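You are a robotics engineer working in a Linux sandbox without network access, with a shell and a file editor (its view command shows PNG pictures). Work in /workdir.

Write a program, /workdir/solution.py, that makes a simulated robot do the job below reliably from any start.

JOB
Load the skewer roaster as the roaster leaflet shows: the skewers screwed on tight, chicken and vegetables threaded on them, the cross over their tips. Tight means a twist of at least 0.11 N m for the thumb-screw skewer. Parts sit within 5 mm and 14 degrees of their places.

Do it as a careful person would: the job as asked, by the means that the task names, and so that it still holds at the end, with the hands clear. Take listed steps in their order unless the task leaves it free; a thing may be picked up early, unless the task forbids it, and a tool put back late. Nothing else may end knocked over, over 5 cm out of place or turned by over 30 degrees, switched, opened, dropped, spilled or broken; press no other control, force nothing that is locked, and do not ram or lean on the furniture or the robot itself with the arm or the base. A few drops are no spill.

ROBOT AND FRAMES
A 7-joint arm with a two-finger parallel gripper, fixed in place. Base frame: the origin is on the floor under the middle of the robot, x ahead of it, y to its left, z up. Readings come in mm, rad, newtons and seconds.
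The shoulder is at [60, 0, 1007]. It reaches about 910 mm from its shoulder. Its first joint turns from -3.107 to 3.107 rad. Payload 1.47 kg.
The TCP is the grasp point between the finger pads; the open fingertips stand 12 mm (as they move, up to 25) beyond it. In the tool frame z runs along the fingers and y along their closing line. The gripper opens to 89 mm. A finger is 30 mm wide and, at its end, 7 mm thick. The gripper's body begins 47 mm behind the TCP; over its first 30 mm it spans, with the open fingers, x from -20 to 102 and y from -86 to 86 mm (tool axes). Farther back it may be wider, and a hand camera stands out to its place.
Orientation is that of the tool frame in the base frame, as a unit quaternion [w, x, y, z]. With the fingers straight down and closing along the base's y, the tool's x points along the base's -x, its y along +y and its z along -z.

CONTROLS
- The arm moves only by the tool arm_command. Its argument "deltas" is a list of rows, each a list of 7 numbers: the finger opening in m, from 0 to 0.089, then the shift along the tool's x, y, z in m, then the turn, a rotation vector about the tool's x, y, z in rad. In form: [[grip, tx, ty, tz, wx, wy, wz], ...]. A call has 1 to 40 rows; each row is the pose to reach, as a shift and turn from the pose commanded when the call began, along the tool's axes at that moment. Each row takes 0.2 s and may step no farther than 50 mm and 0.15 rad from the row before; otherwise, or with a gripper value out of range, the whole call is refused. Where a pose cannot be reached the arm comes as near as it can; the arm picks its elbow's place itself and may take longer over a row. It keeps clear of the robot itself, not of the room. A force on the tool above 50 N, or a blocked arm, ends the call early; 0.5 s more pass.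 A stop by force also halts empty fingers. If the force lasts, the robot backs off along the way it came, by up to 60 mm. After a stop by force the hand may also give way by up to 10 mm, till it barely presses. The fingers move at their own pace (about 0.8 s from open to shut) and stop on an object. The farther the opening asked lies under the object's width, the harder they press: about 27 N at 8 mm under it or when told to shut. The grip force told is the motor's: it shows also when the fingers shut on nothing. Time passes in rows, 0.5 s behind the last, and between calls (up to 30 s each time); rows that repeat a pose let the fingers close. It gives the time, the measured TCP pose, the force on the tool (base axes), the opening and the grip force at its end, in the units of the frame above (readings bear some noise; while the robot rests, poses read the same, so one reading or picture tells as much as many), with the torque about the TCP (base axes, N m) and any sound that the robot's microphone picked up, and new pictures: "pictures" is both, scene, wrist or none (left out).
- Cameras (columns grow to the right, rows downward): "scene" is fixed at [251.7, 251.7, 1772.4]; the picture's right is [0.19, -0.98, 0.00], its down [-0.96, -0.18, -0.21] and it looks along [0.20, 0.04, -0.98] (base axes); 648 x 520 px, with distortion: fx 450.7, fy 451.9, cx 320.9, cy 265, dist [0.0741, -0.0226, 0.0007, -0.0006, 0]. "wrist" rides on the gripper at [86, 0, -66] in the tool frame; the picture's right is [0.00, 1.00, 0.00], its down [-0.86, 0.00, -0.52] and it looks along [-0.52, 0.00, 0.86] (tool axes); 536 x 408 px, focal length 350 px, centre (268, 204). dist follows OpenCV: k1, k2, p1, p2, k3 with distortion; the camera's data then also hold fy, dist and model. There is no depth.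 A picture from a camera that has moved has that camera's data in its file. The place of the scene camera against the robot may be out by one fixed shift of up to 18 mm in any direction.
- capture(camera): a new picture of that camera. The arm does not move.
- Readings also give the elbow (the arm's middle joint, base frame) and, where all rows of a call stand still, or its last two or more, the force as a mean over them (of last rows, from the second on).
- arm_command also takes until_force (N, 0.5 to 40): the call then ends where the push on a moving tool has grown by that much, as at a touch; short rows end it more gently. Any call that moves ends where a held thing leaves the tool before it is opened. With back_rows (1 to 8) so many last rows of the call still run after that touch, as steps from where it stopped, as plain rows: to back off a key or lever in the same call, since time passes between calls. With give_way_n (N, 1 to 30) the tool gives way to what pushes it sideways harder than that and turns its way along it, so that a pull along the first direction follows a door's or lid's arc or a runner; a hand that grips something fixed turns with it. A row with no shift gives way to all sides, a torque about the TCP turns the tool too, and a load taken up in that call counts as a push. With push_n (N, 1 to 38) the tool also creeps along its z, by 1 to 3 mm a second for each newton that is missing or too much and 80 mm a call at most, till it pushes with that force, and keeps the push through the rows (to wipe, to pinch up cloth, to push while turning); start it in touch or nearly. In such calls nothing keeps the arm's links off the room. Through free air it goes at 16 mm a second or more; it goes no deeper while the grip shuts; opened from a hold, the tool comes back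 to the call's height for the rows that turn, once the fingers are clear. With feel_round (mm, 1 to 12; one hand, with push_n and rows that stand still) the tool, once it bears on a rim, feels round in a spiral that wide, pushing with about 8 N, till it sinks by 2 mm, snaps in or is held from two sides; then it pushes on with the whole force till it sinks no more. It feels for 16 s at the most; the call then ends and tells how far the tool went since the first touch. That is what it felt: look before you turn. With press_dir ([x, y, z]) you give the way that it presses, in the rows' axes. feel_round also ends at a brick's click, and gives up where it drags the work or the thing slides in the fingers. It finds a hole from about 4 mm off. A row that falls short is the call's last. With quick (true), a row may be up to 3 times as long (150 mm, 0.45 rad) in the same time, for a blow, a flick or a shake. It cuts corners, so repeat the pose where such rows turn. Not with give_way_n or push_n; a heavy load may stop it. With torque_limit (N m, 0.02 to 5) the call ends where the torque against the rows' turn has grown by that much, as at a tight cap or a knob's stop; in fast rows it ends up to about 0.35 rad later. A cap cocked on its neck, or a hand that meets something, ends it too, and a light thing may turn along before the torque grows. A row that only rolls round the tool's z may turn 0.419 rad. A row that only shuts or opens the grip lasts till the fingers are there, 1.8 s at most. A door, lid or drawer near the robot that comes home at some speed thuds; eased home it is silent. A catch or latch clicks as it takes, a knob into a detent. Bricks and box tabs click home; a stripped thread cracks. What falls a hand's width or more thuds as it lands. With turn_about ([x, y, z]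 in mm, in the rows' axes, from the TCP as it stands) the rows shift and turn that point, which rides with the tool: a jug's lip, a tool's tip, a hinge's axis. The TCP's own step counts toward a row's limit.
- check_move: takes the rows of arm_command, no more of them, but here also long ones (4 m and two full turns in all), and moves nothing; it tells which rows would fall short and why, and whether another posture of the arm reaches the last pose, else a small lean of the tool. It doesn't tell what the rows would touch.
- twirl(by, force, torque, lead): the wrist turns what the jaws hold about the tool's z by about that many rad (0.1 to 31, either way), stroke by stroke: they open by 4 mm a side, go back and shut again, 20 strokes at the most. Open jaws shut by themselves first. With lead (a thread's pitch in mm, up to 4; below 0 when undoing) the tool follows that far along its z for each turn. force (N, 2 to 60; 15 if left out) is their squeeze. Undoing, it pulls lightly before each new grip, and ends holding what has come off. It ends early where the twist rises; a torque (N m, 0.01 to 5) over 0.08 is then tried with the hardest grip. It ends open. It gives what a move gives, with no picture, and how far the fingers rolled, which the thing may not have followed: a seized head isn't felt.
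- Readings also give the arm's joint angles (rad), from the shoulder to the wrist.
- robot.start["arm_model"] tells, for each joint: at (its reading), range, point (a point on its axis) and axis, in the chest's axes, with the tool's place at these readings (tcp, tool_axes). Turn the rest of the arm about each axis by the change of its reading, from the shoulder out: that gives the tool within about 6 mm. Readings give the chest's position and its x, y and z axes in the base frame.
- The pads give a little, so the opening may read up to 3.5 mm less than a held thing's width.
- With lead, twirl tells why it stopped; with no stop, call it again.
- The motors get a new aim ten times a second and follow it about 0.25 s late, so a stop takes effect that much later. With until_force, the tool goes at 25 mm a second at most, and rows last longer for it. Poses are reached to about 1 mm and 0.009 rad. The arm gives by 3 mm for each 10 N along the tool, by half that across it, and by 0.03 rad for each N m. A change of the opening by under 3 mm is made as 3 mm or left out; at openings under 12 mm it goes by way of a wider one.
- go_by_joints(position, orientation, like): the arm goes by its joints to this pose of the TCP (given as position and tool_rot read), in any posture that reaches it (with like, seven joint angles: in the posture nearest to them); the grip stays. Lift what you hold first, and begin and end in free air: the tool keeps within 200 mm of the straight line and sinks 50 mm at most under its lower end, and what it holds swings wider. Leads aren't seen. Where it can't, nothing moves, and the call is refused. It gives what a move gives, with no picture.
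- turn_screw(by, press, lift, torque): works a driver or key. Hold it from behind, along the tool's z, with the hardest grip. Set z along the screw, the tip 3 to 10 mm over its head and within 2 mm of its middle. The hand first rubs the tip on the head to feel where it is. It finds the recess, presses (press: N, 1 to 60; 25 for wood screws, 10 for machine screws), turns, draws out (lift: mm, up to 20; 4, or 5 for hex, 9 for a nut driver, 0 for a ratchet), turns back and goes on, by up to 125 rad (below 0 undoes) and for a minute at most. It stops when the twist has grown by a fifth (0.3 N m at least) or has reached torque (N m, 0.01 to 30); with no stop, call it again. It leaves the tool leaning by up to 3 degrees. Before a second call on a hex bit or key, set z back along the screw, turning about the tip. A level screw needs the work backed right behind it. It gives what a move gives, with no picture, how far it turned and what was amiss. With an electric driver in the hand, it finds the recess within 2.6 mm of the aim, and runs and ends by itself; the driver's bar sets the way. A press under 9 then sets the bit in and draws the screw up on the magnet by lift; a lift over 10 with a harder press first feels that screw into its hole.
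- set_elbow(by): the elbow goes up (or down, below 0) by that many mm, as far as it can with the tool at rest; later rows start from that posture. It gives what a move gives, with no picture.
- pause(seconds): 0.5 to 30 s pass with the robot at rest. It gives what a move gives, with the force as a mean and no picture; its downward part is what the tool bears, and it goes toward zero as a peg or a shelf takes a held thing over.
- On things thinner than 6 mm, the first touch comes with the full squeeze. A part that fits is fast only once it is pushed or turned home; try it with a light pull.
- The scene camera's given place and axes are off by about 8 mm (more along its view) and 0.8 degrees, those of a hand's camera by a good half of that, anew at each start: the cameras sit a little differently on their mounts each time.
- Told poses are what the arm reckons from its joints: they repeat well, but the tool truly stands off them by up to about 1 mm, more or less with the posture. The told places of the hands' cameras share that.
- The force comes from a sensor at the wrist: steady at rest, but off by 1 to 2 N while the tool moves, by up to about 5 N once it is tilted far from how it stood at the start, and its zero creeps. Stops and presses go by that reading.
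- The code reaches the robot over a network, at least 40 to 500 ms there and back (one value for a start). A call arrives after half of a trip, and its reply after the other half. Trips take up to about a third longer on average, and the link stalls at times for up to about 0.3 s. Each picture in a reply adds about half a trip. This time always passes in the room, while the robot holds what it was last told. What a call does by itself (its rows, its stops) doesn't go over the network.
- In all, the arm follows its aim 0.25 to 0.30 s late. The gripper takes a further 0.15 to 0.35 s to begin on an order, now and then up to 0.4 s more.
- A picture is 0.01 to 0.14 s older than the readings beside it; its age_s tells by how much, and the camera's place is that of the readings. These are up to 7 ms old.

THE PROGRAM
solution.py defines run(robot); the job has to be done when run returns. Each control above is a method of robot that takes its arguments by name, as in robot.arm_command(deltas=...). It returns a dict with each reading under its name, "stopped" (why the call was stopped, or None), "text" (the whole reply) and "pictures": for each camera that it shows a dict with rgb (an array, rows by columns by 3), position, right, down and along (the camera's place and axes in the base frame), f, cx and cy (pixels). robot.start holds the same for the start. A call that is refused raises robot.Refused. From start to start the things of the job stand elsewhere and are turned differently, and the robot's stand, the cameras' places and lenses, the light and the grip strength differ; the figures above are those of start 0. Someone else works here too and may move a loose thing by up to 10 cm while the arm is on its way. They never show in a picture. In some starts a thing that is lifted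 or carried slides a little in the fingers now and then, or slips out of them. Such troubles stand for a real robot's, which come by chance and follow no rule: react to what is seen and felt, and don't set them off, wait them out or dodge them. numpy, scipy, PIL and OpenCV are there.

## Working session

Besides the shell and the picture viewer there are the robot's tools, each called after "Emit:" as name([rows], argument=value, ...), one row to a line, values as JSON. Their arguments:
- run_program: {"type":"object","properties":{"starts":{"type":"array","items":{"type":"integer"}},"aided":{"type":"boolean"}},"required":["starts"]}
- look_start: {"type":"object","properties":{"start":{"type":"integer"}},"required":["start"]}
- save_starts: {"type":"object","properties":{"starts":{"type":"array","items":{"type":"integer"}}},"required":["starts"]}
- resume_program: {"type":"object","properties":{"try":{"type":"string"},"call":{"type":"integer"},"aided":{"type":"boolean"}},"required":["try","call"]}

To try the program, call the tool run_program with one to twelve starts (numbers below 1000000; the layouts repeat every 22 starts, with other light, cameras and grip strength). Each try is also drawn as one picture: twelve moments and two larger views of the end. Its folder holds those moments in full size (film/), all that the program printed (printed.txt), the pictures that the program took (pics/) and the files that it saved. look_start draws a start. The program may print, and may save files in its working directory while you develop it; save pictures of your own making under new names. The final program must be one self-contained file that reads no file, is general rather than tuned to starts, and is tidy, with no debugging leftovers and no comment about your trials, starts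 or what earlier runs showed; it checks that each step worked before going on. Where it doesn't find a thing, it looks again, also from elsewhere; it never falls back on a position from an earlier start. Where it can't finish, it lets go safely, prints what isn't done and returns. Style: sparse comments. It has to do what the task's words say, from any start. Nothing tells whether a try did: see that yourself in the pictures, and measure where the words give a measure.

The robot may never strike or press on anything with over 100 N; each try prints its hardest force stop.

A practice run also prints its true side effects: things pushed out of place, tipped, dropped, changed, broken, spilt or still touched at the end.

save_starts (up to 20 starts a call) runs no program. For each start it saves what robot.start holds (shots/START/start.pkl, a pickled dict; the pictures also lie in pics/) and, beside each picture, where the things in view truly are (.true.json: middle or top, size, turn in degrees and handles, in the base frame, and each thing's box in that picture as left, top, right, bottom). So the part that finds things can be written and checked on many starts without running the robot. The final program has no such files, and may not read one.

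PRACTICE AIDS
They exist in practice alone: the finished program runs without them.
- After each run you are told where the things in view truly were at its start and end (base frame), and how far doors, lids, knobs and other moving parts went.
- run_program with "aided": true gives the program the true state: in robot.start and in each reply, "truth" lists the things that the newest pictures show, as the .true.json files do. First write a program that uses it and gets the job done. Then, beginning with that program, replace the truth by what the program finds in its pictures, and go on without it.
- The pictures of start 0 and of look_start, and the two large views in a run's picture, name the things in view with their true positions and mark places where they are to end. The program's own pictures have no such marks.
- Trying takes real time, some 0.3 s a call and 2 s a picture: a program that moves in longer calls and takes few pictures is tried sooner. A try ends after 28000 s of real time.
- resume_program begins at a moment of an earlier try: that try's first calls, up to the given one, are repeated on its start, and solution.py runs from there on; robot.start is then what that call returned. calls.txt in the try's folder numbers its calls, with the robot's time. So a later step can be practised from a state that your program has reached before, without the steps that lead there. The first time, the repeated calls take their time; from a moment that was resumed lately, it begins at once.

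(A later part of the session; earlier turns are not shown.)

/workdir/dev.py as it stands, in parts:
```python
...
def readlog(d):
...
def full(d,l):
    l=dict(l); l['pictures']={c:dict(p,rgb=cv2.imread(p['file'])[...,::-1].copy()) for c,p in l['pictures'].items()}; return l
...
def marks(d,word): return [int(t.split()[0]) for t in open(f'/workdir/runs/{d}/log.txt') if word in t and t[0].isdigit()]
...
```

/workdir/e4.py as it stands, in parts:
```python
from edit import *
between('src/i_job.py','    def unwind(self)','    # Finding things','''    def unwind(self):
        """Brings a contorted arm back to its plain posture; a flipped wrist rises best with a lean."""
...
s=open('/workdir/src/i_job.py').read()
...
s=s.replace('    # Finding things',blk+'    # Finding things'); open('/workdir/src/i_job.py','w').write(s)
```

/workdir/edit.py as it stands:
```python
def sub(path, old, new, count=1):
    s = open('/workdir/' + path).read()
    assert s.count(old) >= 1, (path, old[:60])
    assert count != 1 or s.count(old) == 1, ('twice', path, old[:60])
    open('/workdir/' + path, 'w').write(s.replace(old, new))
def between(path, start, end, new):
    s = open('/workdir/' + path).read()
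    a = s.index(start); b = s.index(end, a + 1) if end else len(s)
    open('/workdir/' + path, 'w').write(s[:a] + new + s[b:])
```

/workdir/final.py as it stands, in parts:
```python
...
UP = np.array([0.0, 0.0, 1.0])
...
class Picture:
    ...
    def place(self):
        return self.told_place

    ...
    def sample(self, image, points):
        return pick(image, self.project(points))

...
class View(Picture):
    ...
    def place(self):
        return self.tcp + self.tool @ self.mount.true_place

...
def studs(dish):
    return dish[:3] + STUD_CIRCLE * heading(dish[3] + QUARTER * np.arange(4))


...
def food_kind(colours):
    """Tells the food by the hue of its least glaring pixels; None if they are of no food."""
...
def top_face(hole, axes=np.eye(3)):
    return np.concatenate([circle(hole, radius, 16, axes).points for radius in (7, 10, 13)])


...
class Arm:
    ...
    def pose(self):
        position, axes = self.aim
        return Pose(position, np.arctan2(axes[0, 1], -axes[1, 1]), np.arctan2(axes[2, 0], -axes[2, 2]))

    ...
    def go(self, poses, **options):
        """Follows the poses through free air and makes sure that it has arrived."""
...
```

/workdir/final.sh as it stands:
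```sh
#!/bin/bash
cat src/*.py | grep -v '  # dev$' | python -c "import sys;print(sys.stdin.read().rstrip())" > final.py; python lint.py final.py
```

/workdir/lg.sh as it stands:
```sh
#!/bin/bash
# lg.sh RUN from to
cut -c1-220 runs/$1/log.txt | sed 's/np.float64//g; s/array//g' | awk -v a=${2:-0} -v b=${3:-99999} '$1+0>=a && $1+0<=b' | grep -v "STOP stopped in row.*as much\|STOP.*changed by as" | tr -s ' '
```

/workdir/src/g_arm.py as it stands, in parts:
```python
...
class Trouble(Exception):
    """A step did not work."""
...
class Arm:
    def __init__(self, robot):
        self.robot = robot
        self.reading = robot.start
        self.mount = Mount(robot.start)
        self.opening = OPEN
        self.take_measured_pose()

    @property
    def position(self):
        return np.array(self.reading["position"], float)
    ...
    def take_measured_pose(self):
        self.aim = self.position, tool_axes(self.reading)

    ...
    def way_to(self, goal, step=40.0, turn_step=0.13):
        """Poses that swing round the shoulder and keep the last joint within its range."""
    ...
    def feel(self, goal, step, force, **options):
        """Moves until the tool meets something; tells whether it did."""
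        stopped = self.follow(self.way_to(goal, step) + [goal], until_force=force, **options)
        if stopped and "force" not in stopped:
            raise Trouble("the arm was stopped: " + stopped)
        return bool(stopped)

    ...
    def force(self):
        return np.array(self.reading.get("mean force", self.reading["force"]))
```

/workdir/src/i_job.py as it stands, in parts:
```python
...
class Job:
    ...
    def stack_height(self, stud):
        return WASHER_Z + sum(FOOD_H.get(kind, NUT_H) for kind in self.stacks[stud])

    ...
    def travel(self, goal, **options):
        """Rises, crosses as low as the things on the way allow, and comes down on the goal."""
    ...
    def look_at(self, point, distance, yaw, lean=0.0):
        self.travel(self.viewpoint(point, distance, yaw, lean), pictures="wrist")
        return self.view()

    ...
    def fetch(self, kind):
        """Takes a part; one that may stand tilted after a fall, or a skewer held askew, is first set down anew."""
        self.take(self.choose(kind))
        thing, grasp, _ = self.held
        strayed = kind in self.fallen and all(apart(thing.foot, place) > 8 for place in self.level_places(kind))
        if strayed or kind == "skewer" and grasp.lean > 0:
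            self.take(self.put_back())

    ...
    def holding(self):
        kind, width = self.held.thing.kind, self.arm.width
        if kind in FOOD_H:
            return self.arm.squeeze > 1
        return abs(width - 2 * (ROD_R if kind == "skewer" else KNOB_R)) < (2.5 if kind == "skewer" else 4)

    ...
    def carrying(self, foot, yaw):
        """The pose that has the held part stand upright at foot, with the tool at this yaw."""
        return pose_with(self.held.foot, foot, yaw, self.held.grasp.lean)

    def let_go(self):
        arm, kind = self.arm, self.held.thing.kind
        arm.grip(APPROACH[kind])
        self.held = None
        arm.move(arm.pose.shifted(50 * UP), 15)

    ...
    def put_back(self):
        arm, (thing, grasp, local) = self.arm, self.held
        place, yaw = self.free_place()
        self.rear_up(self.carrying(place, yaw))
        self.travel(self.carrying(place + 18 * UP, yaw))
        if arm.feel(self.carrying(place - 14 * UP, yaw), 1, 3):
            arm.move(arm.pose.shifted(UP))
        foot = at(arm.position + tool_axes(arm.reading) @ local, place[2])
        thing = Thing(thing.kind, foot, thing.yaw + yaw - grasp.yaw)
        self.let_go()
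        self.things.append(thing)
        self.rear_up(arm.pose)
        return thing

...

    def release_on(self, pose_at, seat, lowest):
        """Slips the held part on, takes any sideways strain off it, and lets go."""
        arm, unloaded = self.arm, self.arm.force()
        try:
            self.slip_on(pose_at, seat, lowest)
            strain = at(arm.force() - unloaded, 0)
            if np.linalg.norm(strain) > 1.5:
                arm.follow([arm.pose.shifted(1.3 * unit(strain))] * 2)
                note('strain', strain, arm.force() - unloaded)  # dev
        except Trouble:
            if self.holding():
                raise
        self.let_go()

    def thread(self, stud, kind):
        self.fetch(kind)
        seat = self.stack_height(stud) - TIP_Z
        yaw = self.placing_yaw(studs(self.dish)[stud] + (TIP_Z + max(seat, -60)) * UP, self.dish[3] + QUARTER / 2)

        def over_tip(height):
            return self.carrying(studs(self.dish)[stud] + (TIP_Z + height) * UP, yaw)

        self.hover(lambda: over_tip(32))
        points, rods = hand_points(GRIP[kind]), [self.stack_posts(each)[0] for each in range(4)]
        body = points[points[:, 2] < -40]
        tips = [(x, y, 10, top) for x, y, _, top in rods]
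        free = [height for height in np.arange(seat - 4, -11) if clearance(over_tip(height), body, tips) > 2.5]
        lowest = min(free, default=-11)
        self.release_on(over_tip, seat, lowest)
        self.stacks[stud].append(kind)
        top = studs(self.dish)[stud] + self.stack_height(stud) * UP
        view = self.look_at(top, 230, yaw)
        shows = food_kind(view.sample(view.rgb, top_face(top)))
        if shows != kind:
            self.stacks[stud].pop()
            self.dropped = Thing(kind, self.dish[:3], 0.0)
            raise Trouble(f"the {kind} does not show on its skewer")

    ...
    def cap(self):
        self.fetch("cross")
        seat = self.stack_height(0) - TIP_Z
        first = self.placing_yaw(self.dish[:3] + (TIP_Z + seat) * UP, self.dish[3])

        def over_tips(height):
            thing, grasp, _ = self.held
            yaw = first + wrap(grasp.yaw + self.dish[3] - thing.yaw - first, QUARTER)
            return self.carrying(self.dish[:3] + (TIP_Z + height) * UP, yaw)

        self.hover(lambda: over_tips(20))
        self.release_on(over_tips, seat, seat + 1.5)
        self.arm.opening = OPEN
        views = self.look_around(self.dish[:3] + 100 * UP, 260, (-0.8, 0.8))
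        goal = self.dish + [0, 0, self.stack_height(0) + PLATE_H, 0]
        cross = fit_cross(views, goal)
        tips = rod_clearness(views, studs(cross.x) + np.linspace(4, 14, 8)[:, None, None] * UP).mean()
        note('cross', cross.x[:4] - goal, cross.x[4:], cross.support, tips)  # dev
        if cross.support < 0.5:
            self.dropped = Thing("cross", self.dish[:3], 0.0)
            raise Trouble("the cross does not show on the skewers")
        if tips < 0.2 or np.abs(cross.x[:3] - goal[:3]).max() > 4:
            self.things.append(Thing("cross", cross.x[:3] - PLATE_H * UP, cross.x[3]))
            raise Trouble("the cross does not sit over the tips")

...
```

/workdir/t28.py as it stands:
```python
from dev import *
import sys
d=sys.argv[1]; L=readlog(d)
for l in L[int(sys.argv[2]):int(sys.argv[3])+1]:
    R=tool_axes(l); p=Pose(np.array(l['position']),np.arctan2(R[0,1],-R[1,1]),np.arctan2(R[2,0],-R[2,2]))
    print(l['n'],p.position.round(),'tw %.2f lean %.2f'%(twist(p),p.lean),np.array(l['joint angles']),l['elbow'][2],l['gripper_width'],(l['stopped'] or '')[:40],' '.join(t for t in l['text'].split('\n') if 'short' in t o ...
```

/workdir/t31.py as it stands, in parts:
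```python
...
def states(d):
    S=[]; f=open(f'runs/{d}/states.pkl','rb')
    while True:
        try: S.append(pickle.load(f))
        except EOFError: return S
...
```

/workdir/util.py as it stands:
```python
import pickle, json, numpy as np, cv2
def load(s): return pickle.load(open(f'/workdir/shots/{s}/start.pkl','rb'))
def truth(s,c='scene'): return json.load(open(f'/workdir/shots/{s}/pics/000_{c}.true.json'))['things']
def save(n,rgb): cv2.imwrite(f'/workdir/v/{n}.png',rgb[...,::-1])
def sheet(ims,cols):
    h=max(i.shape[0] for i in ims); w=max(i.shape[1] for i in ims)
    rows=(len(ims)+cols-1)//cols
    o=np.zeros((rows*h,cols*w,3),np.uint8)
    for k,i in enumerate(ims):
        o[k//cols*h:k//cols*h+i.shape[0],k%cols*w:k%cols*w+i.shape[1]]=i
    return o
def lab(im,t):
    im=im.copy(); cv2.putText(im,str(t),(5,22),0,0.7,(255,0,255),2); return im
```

```bash
cd /workdir; ./lg.sh 027_start84 296 345 | grep -v "redo \[[- ]*[0-2]\." | cut -c1-170 | sed "s/\['.*//"; python t28.py 027_start84 328 338 | cut -c1-150; ./lg.sh 027_start89 505 530| cut -c1-170 | grep -v redo
```

```text
299 tighten -1.112 0.471 [0.03 0.12 0.1 0.15] zero 0.047 creep 0
300 == screw_on 2
303 refine [-0.11 -0.05 -0.15] 0.937 0.905 74
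303 take [ 320.85 -511.84 742.85] twist 0.052 lean 0.0 room 85.662 ERR [-1.15 -0.84 -1.15] 2
305 grip 4.8 26.7 [-0.15 -0.16 0.06]
306 in hand 0 [-0.28 0.21 -0.01] [0.91] grip 4.8 26.2 TRUE [ 0.57 -1.12 -1.15] tilt 0
309 FAKE drop skewer
309 TROUBLE fake drop
311 == screw_on 2
316 dish again [ 0.02 -0.39 0.08 -0. ] 0.968 [-0.04 0. -0.03 0.02]
323 survey [ 386. -380.1 739.08] 
327 refine [-0.11 -0.01 0.12] 0.919 0.892 74
327 take [ 367.92 -426.12 743.06] twist -0.102 lean 0.0 room 71.929 ERR [-1.08 -0.12 -0.94] 31
329 grip 4.8 26.1 [ 0.38 -0.18 -0.05]
330 in hand 0 [ 0.14 -0.38 -0. ] [0.88] grip 4.8 26.3 TRUE [ 0. -0.88 -1.06] tilt 0
333 redo [ 5.2 -2.28 15.4 ] 0.023
334 redo [ 6.3 -3.18 15.4 ] 0.028
335 STOP stopped in row 3: the force on the tool passed its limit at 61 N (the 
335 TROUBLE the arm was stopped: stopped in row 3: the force on the tool passed its limit at 61 N (the readings are from after the stop); the commanded pose is now the me
343 == screw_on 2
328 [ 368. -426.  842.] tw -0.10 lean -0.00 [-0.81  0.34 -0.14  1.98  0.07  0.83  0.06] 1265.0 24.0  
329 [ 368. -426.  842.] tw -0.10 lean -0.00 [-0.81  0.34 -0.14  1.98  0.07  0.83  0.06] 1265.0 4.8  
330 [ 368. -426.  842.] tw -0.10 lean -0.00 [-0.81  0.34 -0.14  1.98  0.07  0.83  0.06] 1265.0 4.8  
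331 [ 368. -427.  849.] tw -0.10 lean -0.00 [-0.81  0.33 -0.14  1.97  0.07  0.84  0.06] 1267.1 4.8  
332 [ 368. -426.  850.] tw -0.10 lean -0.00 [-0.81  0.33 -0.14  1.98  0.07  0.84  0.06] 1268.1 4.8  
333 [ 397. -416.  876.] tw -0.00 lean 0.02 [-0.79  0.3  -0.11  1.93  0.05  0.89 -0.04] 1271.2 4.3  
334 [ 398. -417.  876.] tw -0.00 lean 0.03 [-0.78  0.3  -0.12  1.93  0.04  0.88 -0.03] 1270.9 4.3  
335 [ 395. -416.  868.] tw 0.00 lean 0.01 [-0.78  0.32 -0.12  1.93  0.05  0.88 -0.04] 1269.1 4.8 stopped in row 3: the force on the tool  stopped in r
336 [ 391. -413.  859.] tw -0.00 lean -0.00 [-0.78  0.33 -0.12  1.95  0.06  0.87 -0.04] 1268.0 4.8  
337 [ 392. -414.  860.] tw 0.01 lean 0.00 [-0.78  0.32 -0.12  1.95  0.04  0.87 -0.03] 1268.0 4.8  
338 [ 392. -414.  856.] tw 0.01 lean 0.00 [-0.78  0.33 -0.12  1.95  0.04  0.86 -0.04] 1266.9 4.8 stopped in row 8: the force on the tool  
508 refine [0.03 0.06 0.15] 0.967 0.95 20
508 take [716.99 198.66 739.59] twist -0.57 lean 0.0 room 46.751 ERR [-0.01 -1.34 -0.41] -2
510 grip 36.8 4.6 [ 0.91 -0.16 0.18]
511 in hand 0 [0.02 0.14 0.08] [0.9] grip 36.8 5.1 TRUE [-0.7 -1. -0.5] tilt 0
513 track [ 0.27 -0.28 0.09 -0. ] 0.855 242
513 in hand 1 [ 0. 0. -0.01] [0.8 0. 0.25] grip 36.8 5.4 TRUE [ 0.26 -1.74 -1.09] tilt 0
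516 blocked 0 [ 1.07 0.13 -5.67]
517 track [0.02 0.1 0.03 0. ] 0.835 242
517 in hand 1 [ 0. 0. -0.4] [0.7 0. 0.3] grip 36.8 5.1 TRUE [-0.16 -0.78 -0.11] tilt 3
521 TROUBLE the pepper does not go down over the tip
528 == thread 2 pepper
```

```bash
cd /workdir; cat > t40.py <<'EOF'
from dev import *
from t31 import states
d='027_start84'; L=readlog(d)
for n in (323,327,330):
    print(n,[(t['name'][:9],np.round(t['centre']),t.get('tilt')) for t in L[n].get('truth') or [] if t['centre'][1]<-280])
st=[s for s in states(d) if s[0]<=311][-1][3]
print([(t[0],t[1].round()) for t in st['things'] if t[1][1]<-280]); print([(t[0],t[1].round()) for t in st['stock'] if t[1][1]<-280])
for n in range(331,339): print(n,L[n]['force'],L[n]['kw'])
save('a',np.concatenate([full(d,L[n])['pictures']['wrist']['rgb'] for n in (325,327,330) if 'wrist' in L[n]['pictures']],1))
EOF
python t40.py
```

```text
323 [('top cross', array([ 496., -467.,  761.]), 0), ('thumb-scr', array([ 369., -426.,  800.]), 0)]
327 [('top cross', array([ 496., -467.,  761.]), 0), ('thumb-scr', array([ 369., -426.,  800.]), 0)]
330 [('top cross', array([ 496., -467.,  761.]), 0), ('thumb-scr', array([ 369., -426.,  800.]), 0)]
[('cross', array([ 496., -468.,  743.]))]
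[('skewer', array([ 321., -512.,  743.])), ('skewer', array([ 392., -414.,  743.])), ('skewer', array([ 389., -514.,  743.])), ('skewer', array([ 324., -412.,  744.])), ('cross', array([ 495., -467.,  743.]))]
331 [0.5, 0.6, -0.6] {'deltas': ([0.0, 4.9227844771419233e-17, 2.8421709430404014e-17, -0.008, 0.0, 0.0, -6.289483944167504e-16], 5)}
332 [0.1, 0.4, -1.0] {'deltas': ([0.0, -0.0009717985823427475, 0.00011384207051852056, -0.0008467150604134617, -0.002462919603843149, 0.003730260570437626, -0.0017566115540569936], 3)}
333 [2.3, 1.9, 19.2] {'deltas': ([0.0, 0.001265065327230085, -0.027193216040584563, -0.01034579066897686, 0.0, 0.0, -0.15271401068815194], 7)}
334 [5.2, 2.8, 38.5] {'deltas': ([0.0, -0.0053745988743556655, 0.002702229890796827, 0.015276117071969183, -0.005909624180968986, -0.021572035092425987, 0.002978560808915167], 3)}
335 [0.6, 0.2, 0.4] {'deltas': ([0.0, -0.006859045065650681, 0.0028674641945679448, 0.015226631806323889, 0.0022440509447671894, -0.027701189427403402, 0.0029784932620313988], 3)}
336 [0.6, 0.2, -0.4] {'deltas': ([0.0, -0.003462984532117696, 0.0005727028153499692, 0.007180222227281362, 0.0010115328766451175, -0.007138657147324702, 0.005645096251778743], 5)}
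337 [0.3, 0.3, -0.3] {'deltas': ([0.0, 0.0008989612118233588, -0.00030536307857851534, -0.0009981990626757857, -0.002741394638473344, 0.0035329261803425742, -0.0032968201501406462], 3)}
338 [0.5, 0.5, 0.6] {'deltas': ([0.0, 4.433138212801282e-17, 3.557952819256278e-17, 0.032, 0.0, 0.0, -6.250120861617851e-17], 34), 'until_force': 3}
```

View /workdir/v/a.png

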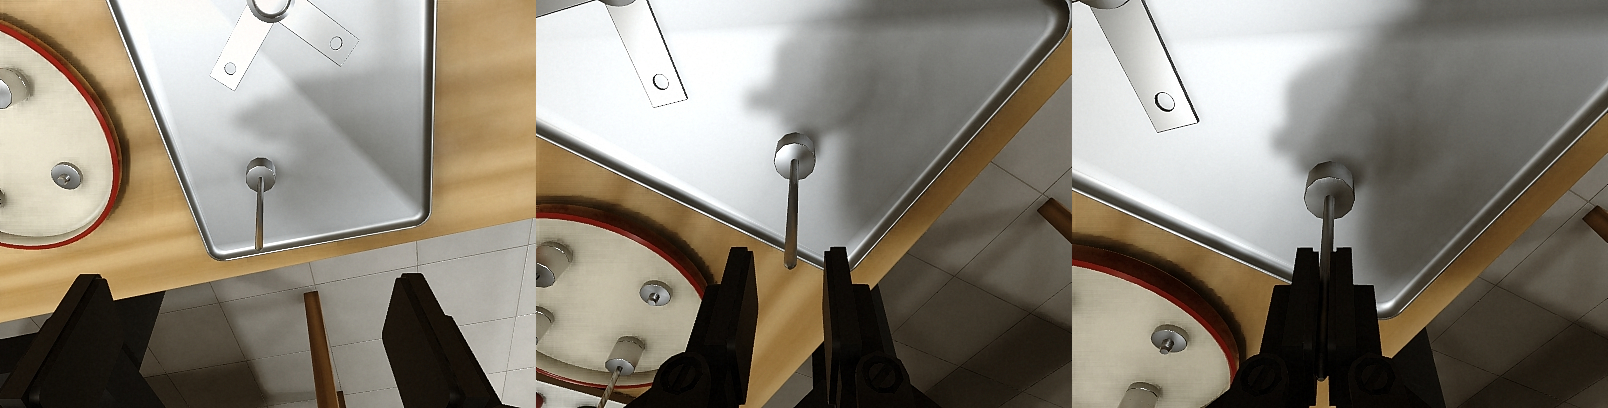

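```bash
cd /workdir; cat > e5.py <<'EOF'
from edit import *
sub('src/i_job.py','''        self.travel(self.carrying(place + 18 * UP, yaw))
        if arm.feel(self.carrying(place - 14 * UP, yaw), 1, 3):''','''        self.travel(self.carrying(place + 40 * UP, yaw))
        if any(arm.feel(self.carrying(place + height * UP, yaw), step, 3) for height, step in ((18, 2.5), (-14, 1))):''')
sub('src/g_arm.py','''            self.take_measured_pose()
            poses = self.way_to(goal)''','''            self.take_measured_pose()
            if np.linalg.norm(self.force()) > 14:
                raise Trouble("the hand has met something")
            poses = self.way_to(goal)''')
EOF
python e5.py; ./final.sh; cat > t41.py <<'EOF'
from dev import *
import sys
for d in sys.argv[1:]:
    L=readlog(d); r=[(np.linalg.norm(L[n]['force']),n) for n in marks(d,' redo ')]; r.sort(reverse=True)
    print(d,len(r),[(round(a,1),n) for a,n in r[:4]])
EOF
python t41.py $(cd runs; ls -d 027_* 023_*)
```

```text
unused globals ['run']
unused methods [] unused attrs ['bright']
unknown self. {'yaw', 'lean', '_replace'}
long []
023_start2 29 [(np.float64(2.2), 439), (np.float64(2.2), 440), (np.float64(2.0), 438), (np.float64(1.6), 421)]
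023_start42 31 [(np.float64(1.7), 243), (np.float64(1.6), 481), (np.float64(1.6), 546), (np.float64(1.5), 465)]
023_start50 41 [(np.float64(1.5), 461), (np.float64(1.3), 146), (np.float64(1.2), 462), (np.float64(0.9), 246)]
023_start53 20 [(np.float64(0.8), 27), (np.float64(0.8), 24), (np.float64(0.6), 148), (np.float64(0.6), 239)]
023_start54 26 [(np.float64(1.0), 365), (np.float64(0.9), 139), (np.float64(0.9), 355), (np.float64(0.8), 260)]
023_start66 26 [(np.float64(1.7), 453), (np.float64(1.2), 436), (np.float64(1.2), 446), (np.float64(1.0), 264)]
023_start67 30 [(np.float64(1.3), 177), (np.float64(0.9), 44), (np.float64(0.8), 23), (np.float64(0.8), 100)]
023_start68 34 [(np.float64(36.5), 141), (np.float64(35.5), 112), (np.float64(29.9), 60), (np.float64(20.9), 29)]
023_start69 37 [(np.float64(2.9), 463), (np.float64(1.8), 190), (np.float64(1.6), 443), (np.float64(1.6), 194)]
023_start70 28 [(np.float64(15.4), 146), (np.float64(11.6), 145), (np.float64(5.5), 144), (np.float64(1.0), 196)]
023_start71 27 [(np.float64(0.9), 206), (np.float64(0.8), 23), (np.float64(0.8), 92), (np.float64(0.6), 289)]
023_start72 14 [(np.float64(1.2), 253), (np.float64(1.2), 246), (np.float64(1.0), 371), (np.float64(0.8), 399)]
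027_start79 39 [(np.float64(1.7), 216), (np.float64(1.3), 138), (np.float64(1.3), 287), (np.float64(1.1), 23)]
027_start81 57 [(np.float64(1.0), 870), (np.float64(1.0), 782), (np.float64(0.9), 541), (np.float64(0.9), 715)]
027_start84 51 [(np.float64(39.0), 334), (np.float64(19.4), 333), (np.float64(15.4), 73), (np.float64(11.4), 72)]
027_start85 41 [(np.float64(2.0), 628), (np.float64(2.0), 630), (np.float64(1.8), 518), (np.float64(1.7), 597)]
027_start88 22 [(np.float64(0.8), 497), (np.float64(0.8), 330), (np.float64(0.8), 394), (np.float64(0.7), 391)]
027_start89 52 [(np.float64(4.4), 52), (np.float64(1.8), 47), (np.float64(1.2), 661), (np.float64(1.2), 674)]
027_start90 43 [(np.float64(1.4), 225), (np.float64(1.1), 437), (np.float64(0.9), 138), (np.float64(0.9), 412)]
027_start91 47 [(np.float64(2.3), 643), (np.float64(1.4), 391), (np.float64(1.3), 179), (np.float64(1.3), 593)]
027_start92 45 [(np.float64(1.7), 631), (np.float64(1.6), 564), (np.float64(1.5), 622), (np.float64(1.5), 601)]
027_start93 39 [(np.float64(1.6), 374), (np.float64(1.6), 336), (np.float64(1.5), 235), (np.float64(1.5), 443)]
```

```bash
cd /workdir; cat > e6.py <<'EOF'
from edit import *
sub('src/i_job.py','''    def release_on(self, pose_at, seat, lowest):
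        """Slips the held part on, takes any sideways strain off it, and lets go."""''','''    def seat_part(self, pose_at, seat, lowest):
        """Slips the held part on and takes any sideways strain off it; one that slips out may yet be in place."""''')
sub('src/i_job.py','''            if self.holding():
                raise
        self.let_go()

    def thread(self, stud, kind):
        self.fetch(kind)''','''            if self.holding():
                raise

    def put_on(self, stud, kind):
        self.fetch(kind)''')
sub('src/i_job.py','''        self.release_on(over_tip, seat, lowest)
        self.stacks[stud].append(kind)
        top = studs(self.dish)[stud] + self.stack_height(stud) * UP
        view = self.look_at(top, 230, yaw)
        shows = food_kind(view.sample(view.rgb, top_face(top)))
        if shows != kind:''','''        self.seat_part(over_tip, seat, lowest)
        self.stacks[stud].append(kind)
        self.let_go()

    def thread(self, stud, kind):
        if self.stacks[stud][-1] != kind:
            self.put_on(stud, kind)
        top = studs(self.dish)[stud] + self.stack_height(stud) * UP
        view = self.look_at(top, 230, self.arm.pose.yaw)
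        if food_kind(view.sample(view.rgb, top_face(top))) != kind:''')
sub('src/i_job.py','''        self.release_on(over_tips, seat, seat + 1.5)
''','''        self.seat_part(over_tips, seat, seat + 1.5)
        self.let_go()
''')
EOF
python e6.py; ./final.sh; cp final.py solution.py; cp -r src bak/src_028; grep -n "note(\|checkpoint\|truth\|# dev" solution.py; sed -n '/def put_on/,/def recover/p' solution.py
```

```text
unused globals ['run']
unused methods [] unused attrs ['bright']
unknown self. {'yaw', '_replace', 'lean'}
long []
    def put_on(self, stud, kind):
        self.fetch(kind)
        seat = self.stack_height(stud) - TIP_Z
        yaw = self.placing_yaw(studs(self.dish)[stud] + (TIP_Z + max(seat, -60)) * UP, self.dish[3] + QUARTER / 2)

        def over_tip(height):
            return self.carrying(studs(self.dish)[stud] + (TIP_Z + height) * UP, yaw)

        self.hover(lambda: over_tip(32))
        points, rods = hand_points(GRIP[kind]), [self.stack_posts(each)[0] for each in range(4)]
        body = points[points[:, 2] < -40]
        tips = [(x, y, 10, top) for x, y, _, top in rods]
        free = [height for height in np.arange(seat - 4, -11) if clearance(over_tip(height), body, tips) > 2.5]
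        lowest = min(free, default=-11)
        self.seat_part(over_tip, seat, lowest)
        self.stacks[stud].append(kind)
        self.let_go()

    def thread(self, stud, kind):
        if self.stacks[stud][-1] != kind:
            self.put_on(stud, kind)
        top = studs(self.dish)[stud] + self.stack_height(stud) * UP
        view = self.look_at(top, 230, self.arm.pose.yaw)
        if food_kind(view.sample(view.rgb, top_face(top))) != kind:
            self.stacks[stud].pop()
            self.dropped = Thing(kind, self.dish[:3], 0.0)
            raise Trouble(f"the {kind} does not show on its skewer")

    # The cross

    def cap(self):
        self.fetch("cross")
        seat = self.stack_height(0) - TIP_Z
        first = self.placing_yaw(self.dish[:3] + (TIP_Z + seat) * UP, self.dish[3])

        def over_tips(height):
            thing, grasp, _ = self.held
            yaw = first + wrap(grasp.yaw + self.dish[3] - thing.yaw - first, QUARTER)
            return self.carrying(self.dish[:3] + (TIP_Z + height) * UP, yaw)

        self.hover(lambda: over_tips(20))
        self.seat_part(over_tips, seat, seat + 1.5)
        self.let_go()
        self.arm.opening = OPEN
        views = self.look_around(self.dish[:3] + 100 * UP, 260, (-0.8, 0.8))
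        goal = self.dish + [0, 0, self.stack_height(0) + PLATE_H, 0]
        cross = fit_cross(views, goal)
        tips = rod_clearness(views, studs(cross.x) + np.linspace(4, 14, 8)[:, None, None] * UP).mean()
        if cross.support < 0.5:
            self.dropped = Thing("cross", self.dish[:3], 0.0)
            raise Trouble("the cross does not show on the skewers")
        if tips < 0.2 or np.abs(cross.x[:3] - goal[:3]).max() > 4:
            self.things.append(Thing("cross", cross.x[:3] - PLATE_H * UP, cross.x[3]))
            raise Trouble("the cross does not sit over the tips")

    # The whole

    def recover(self):
```

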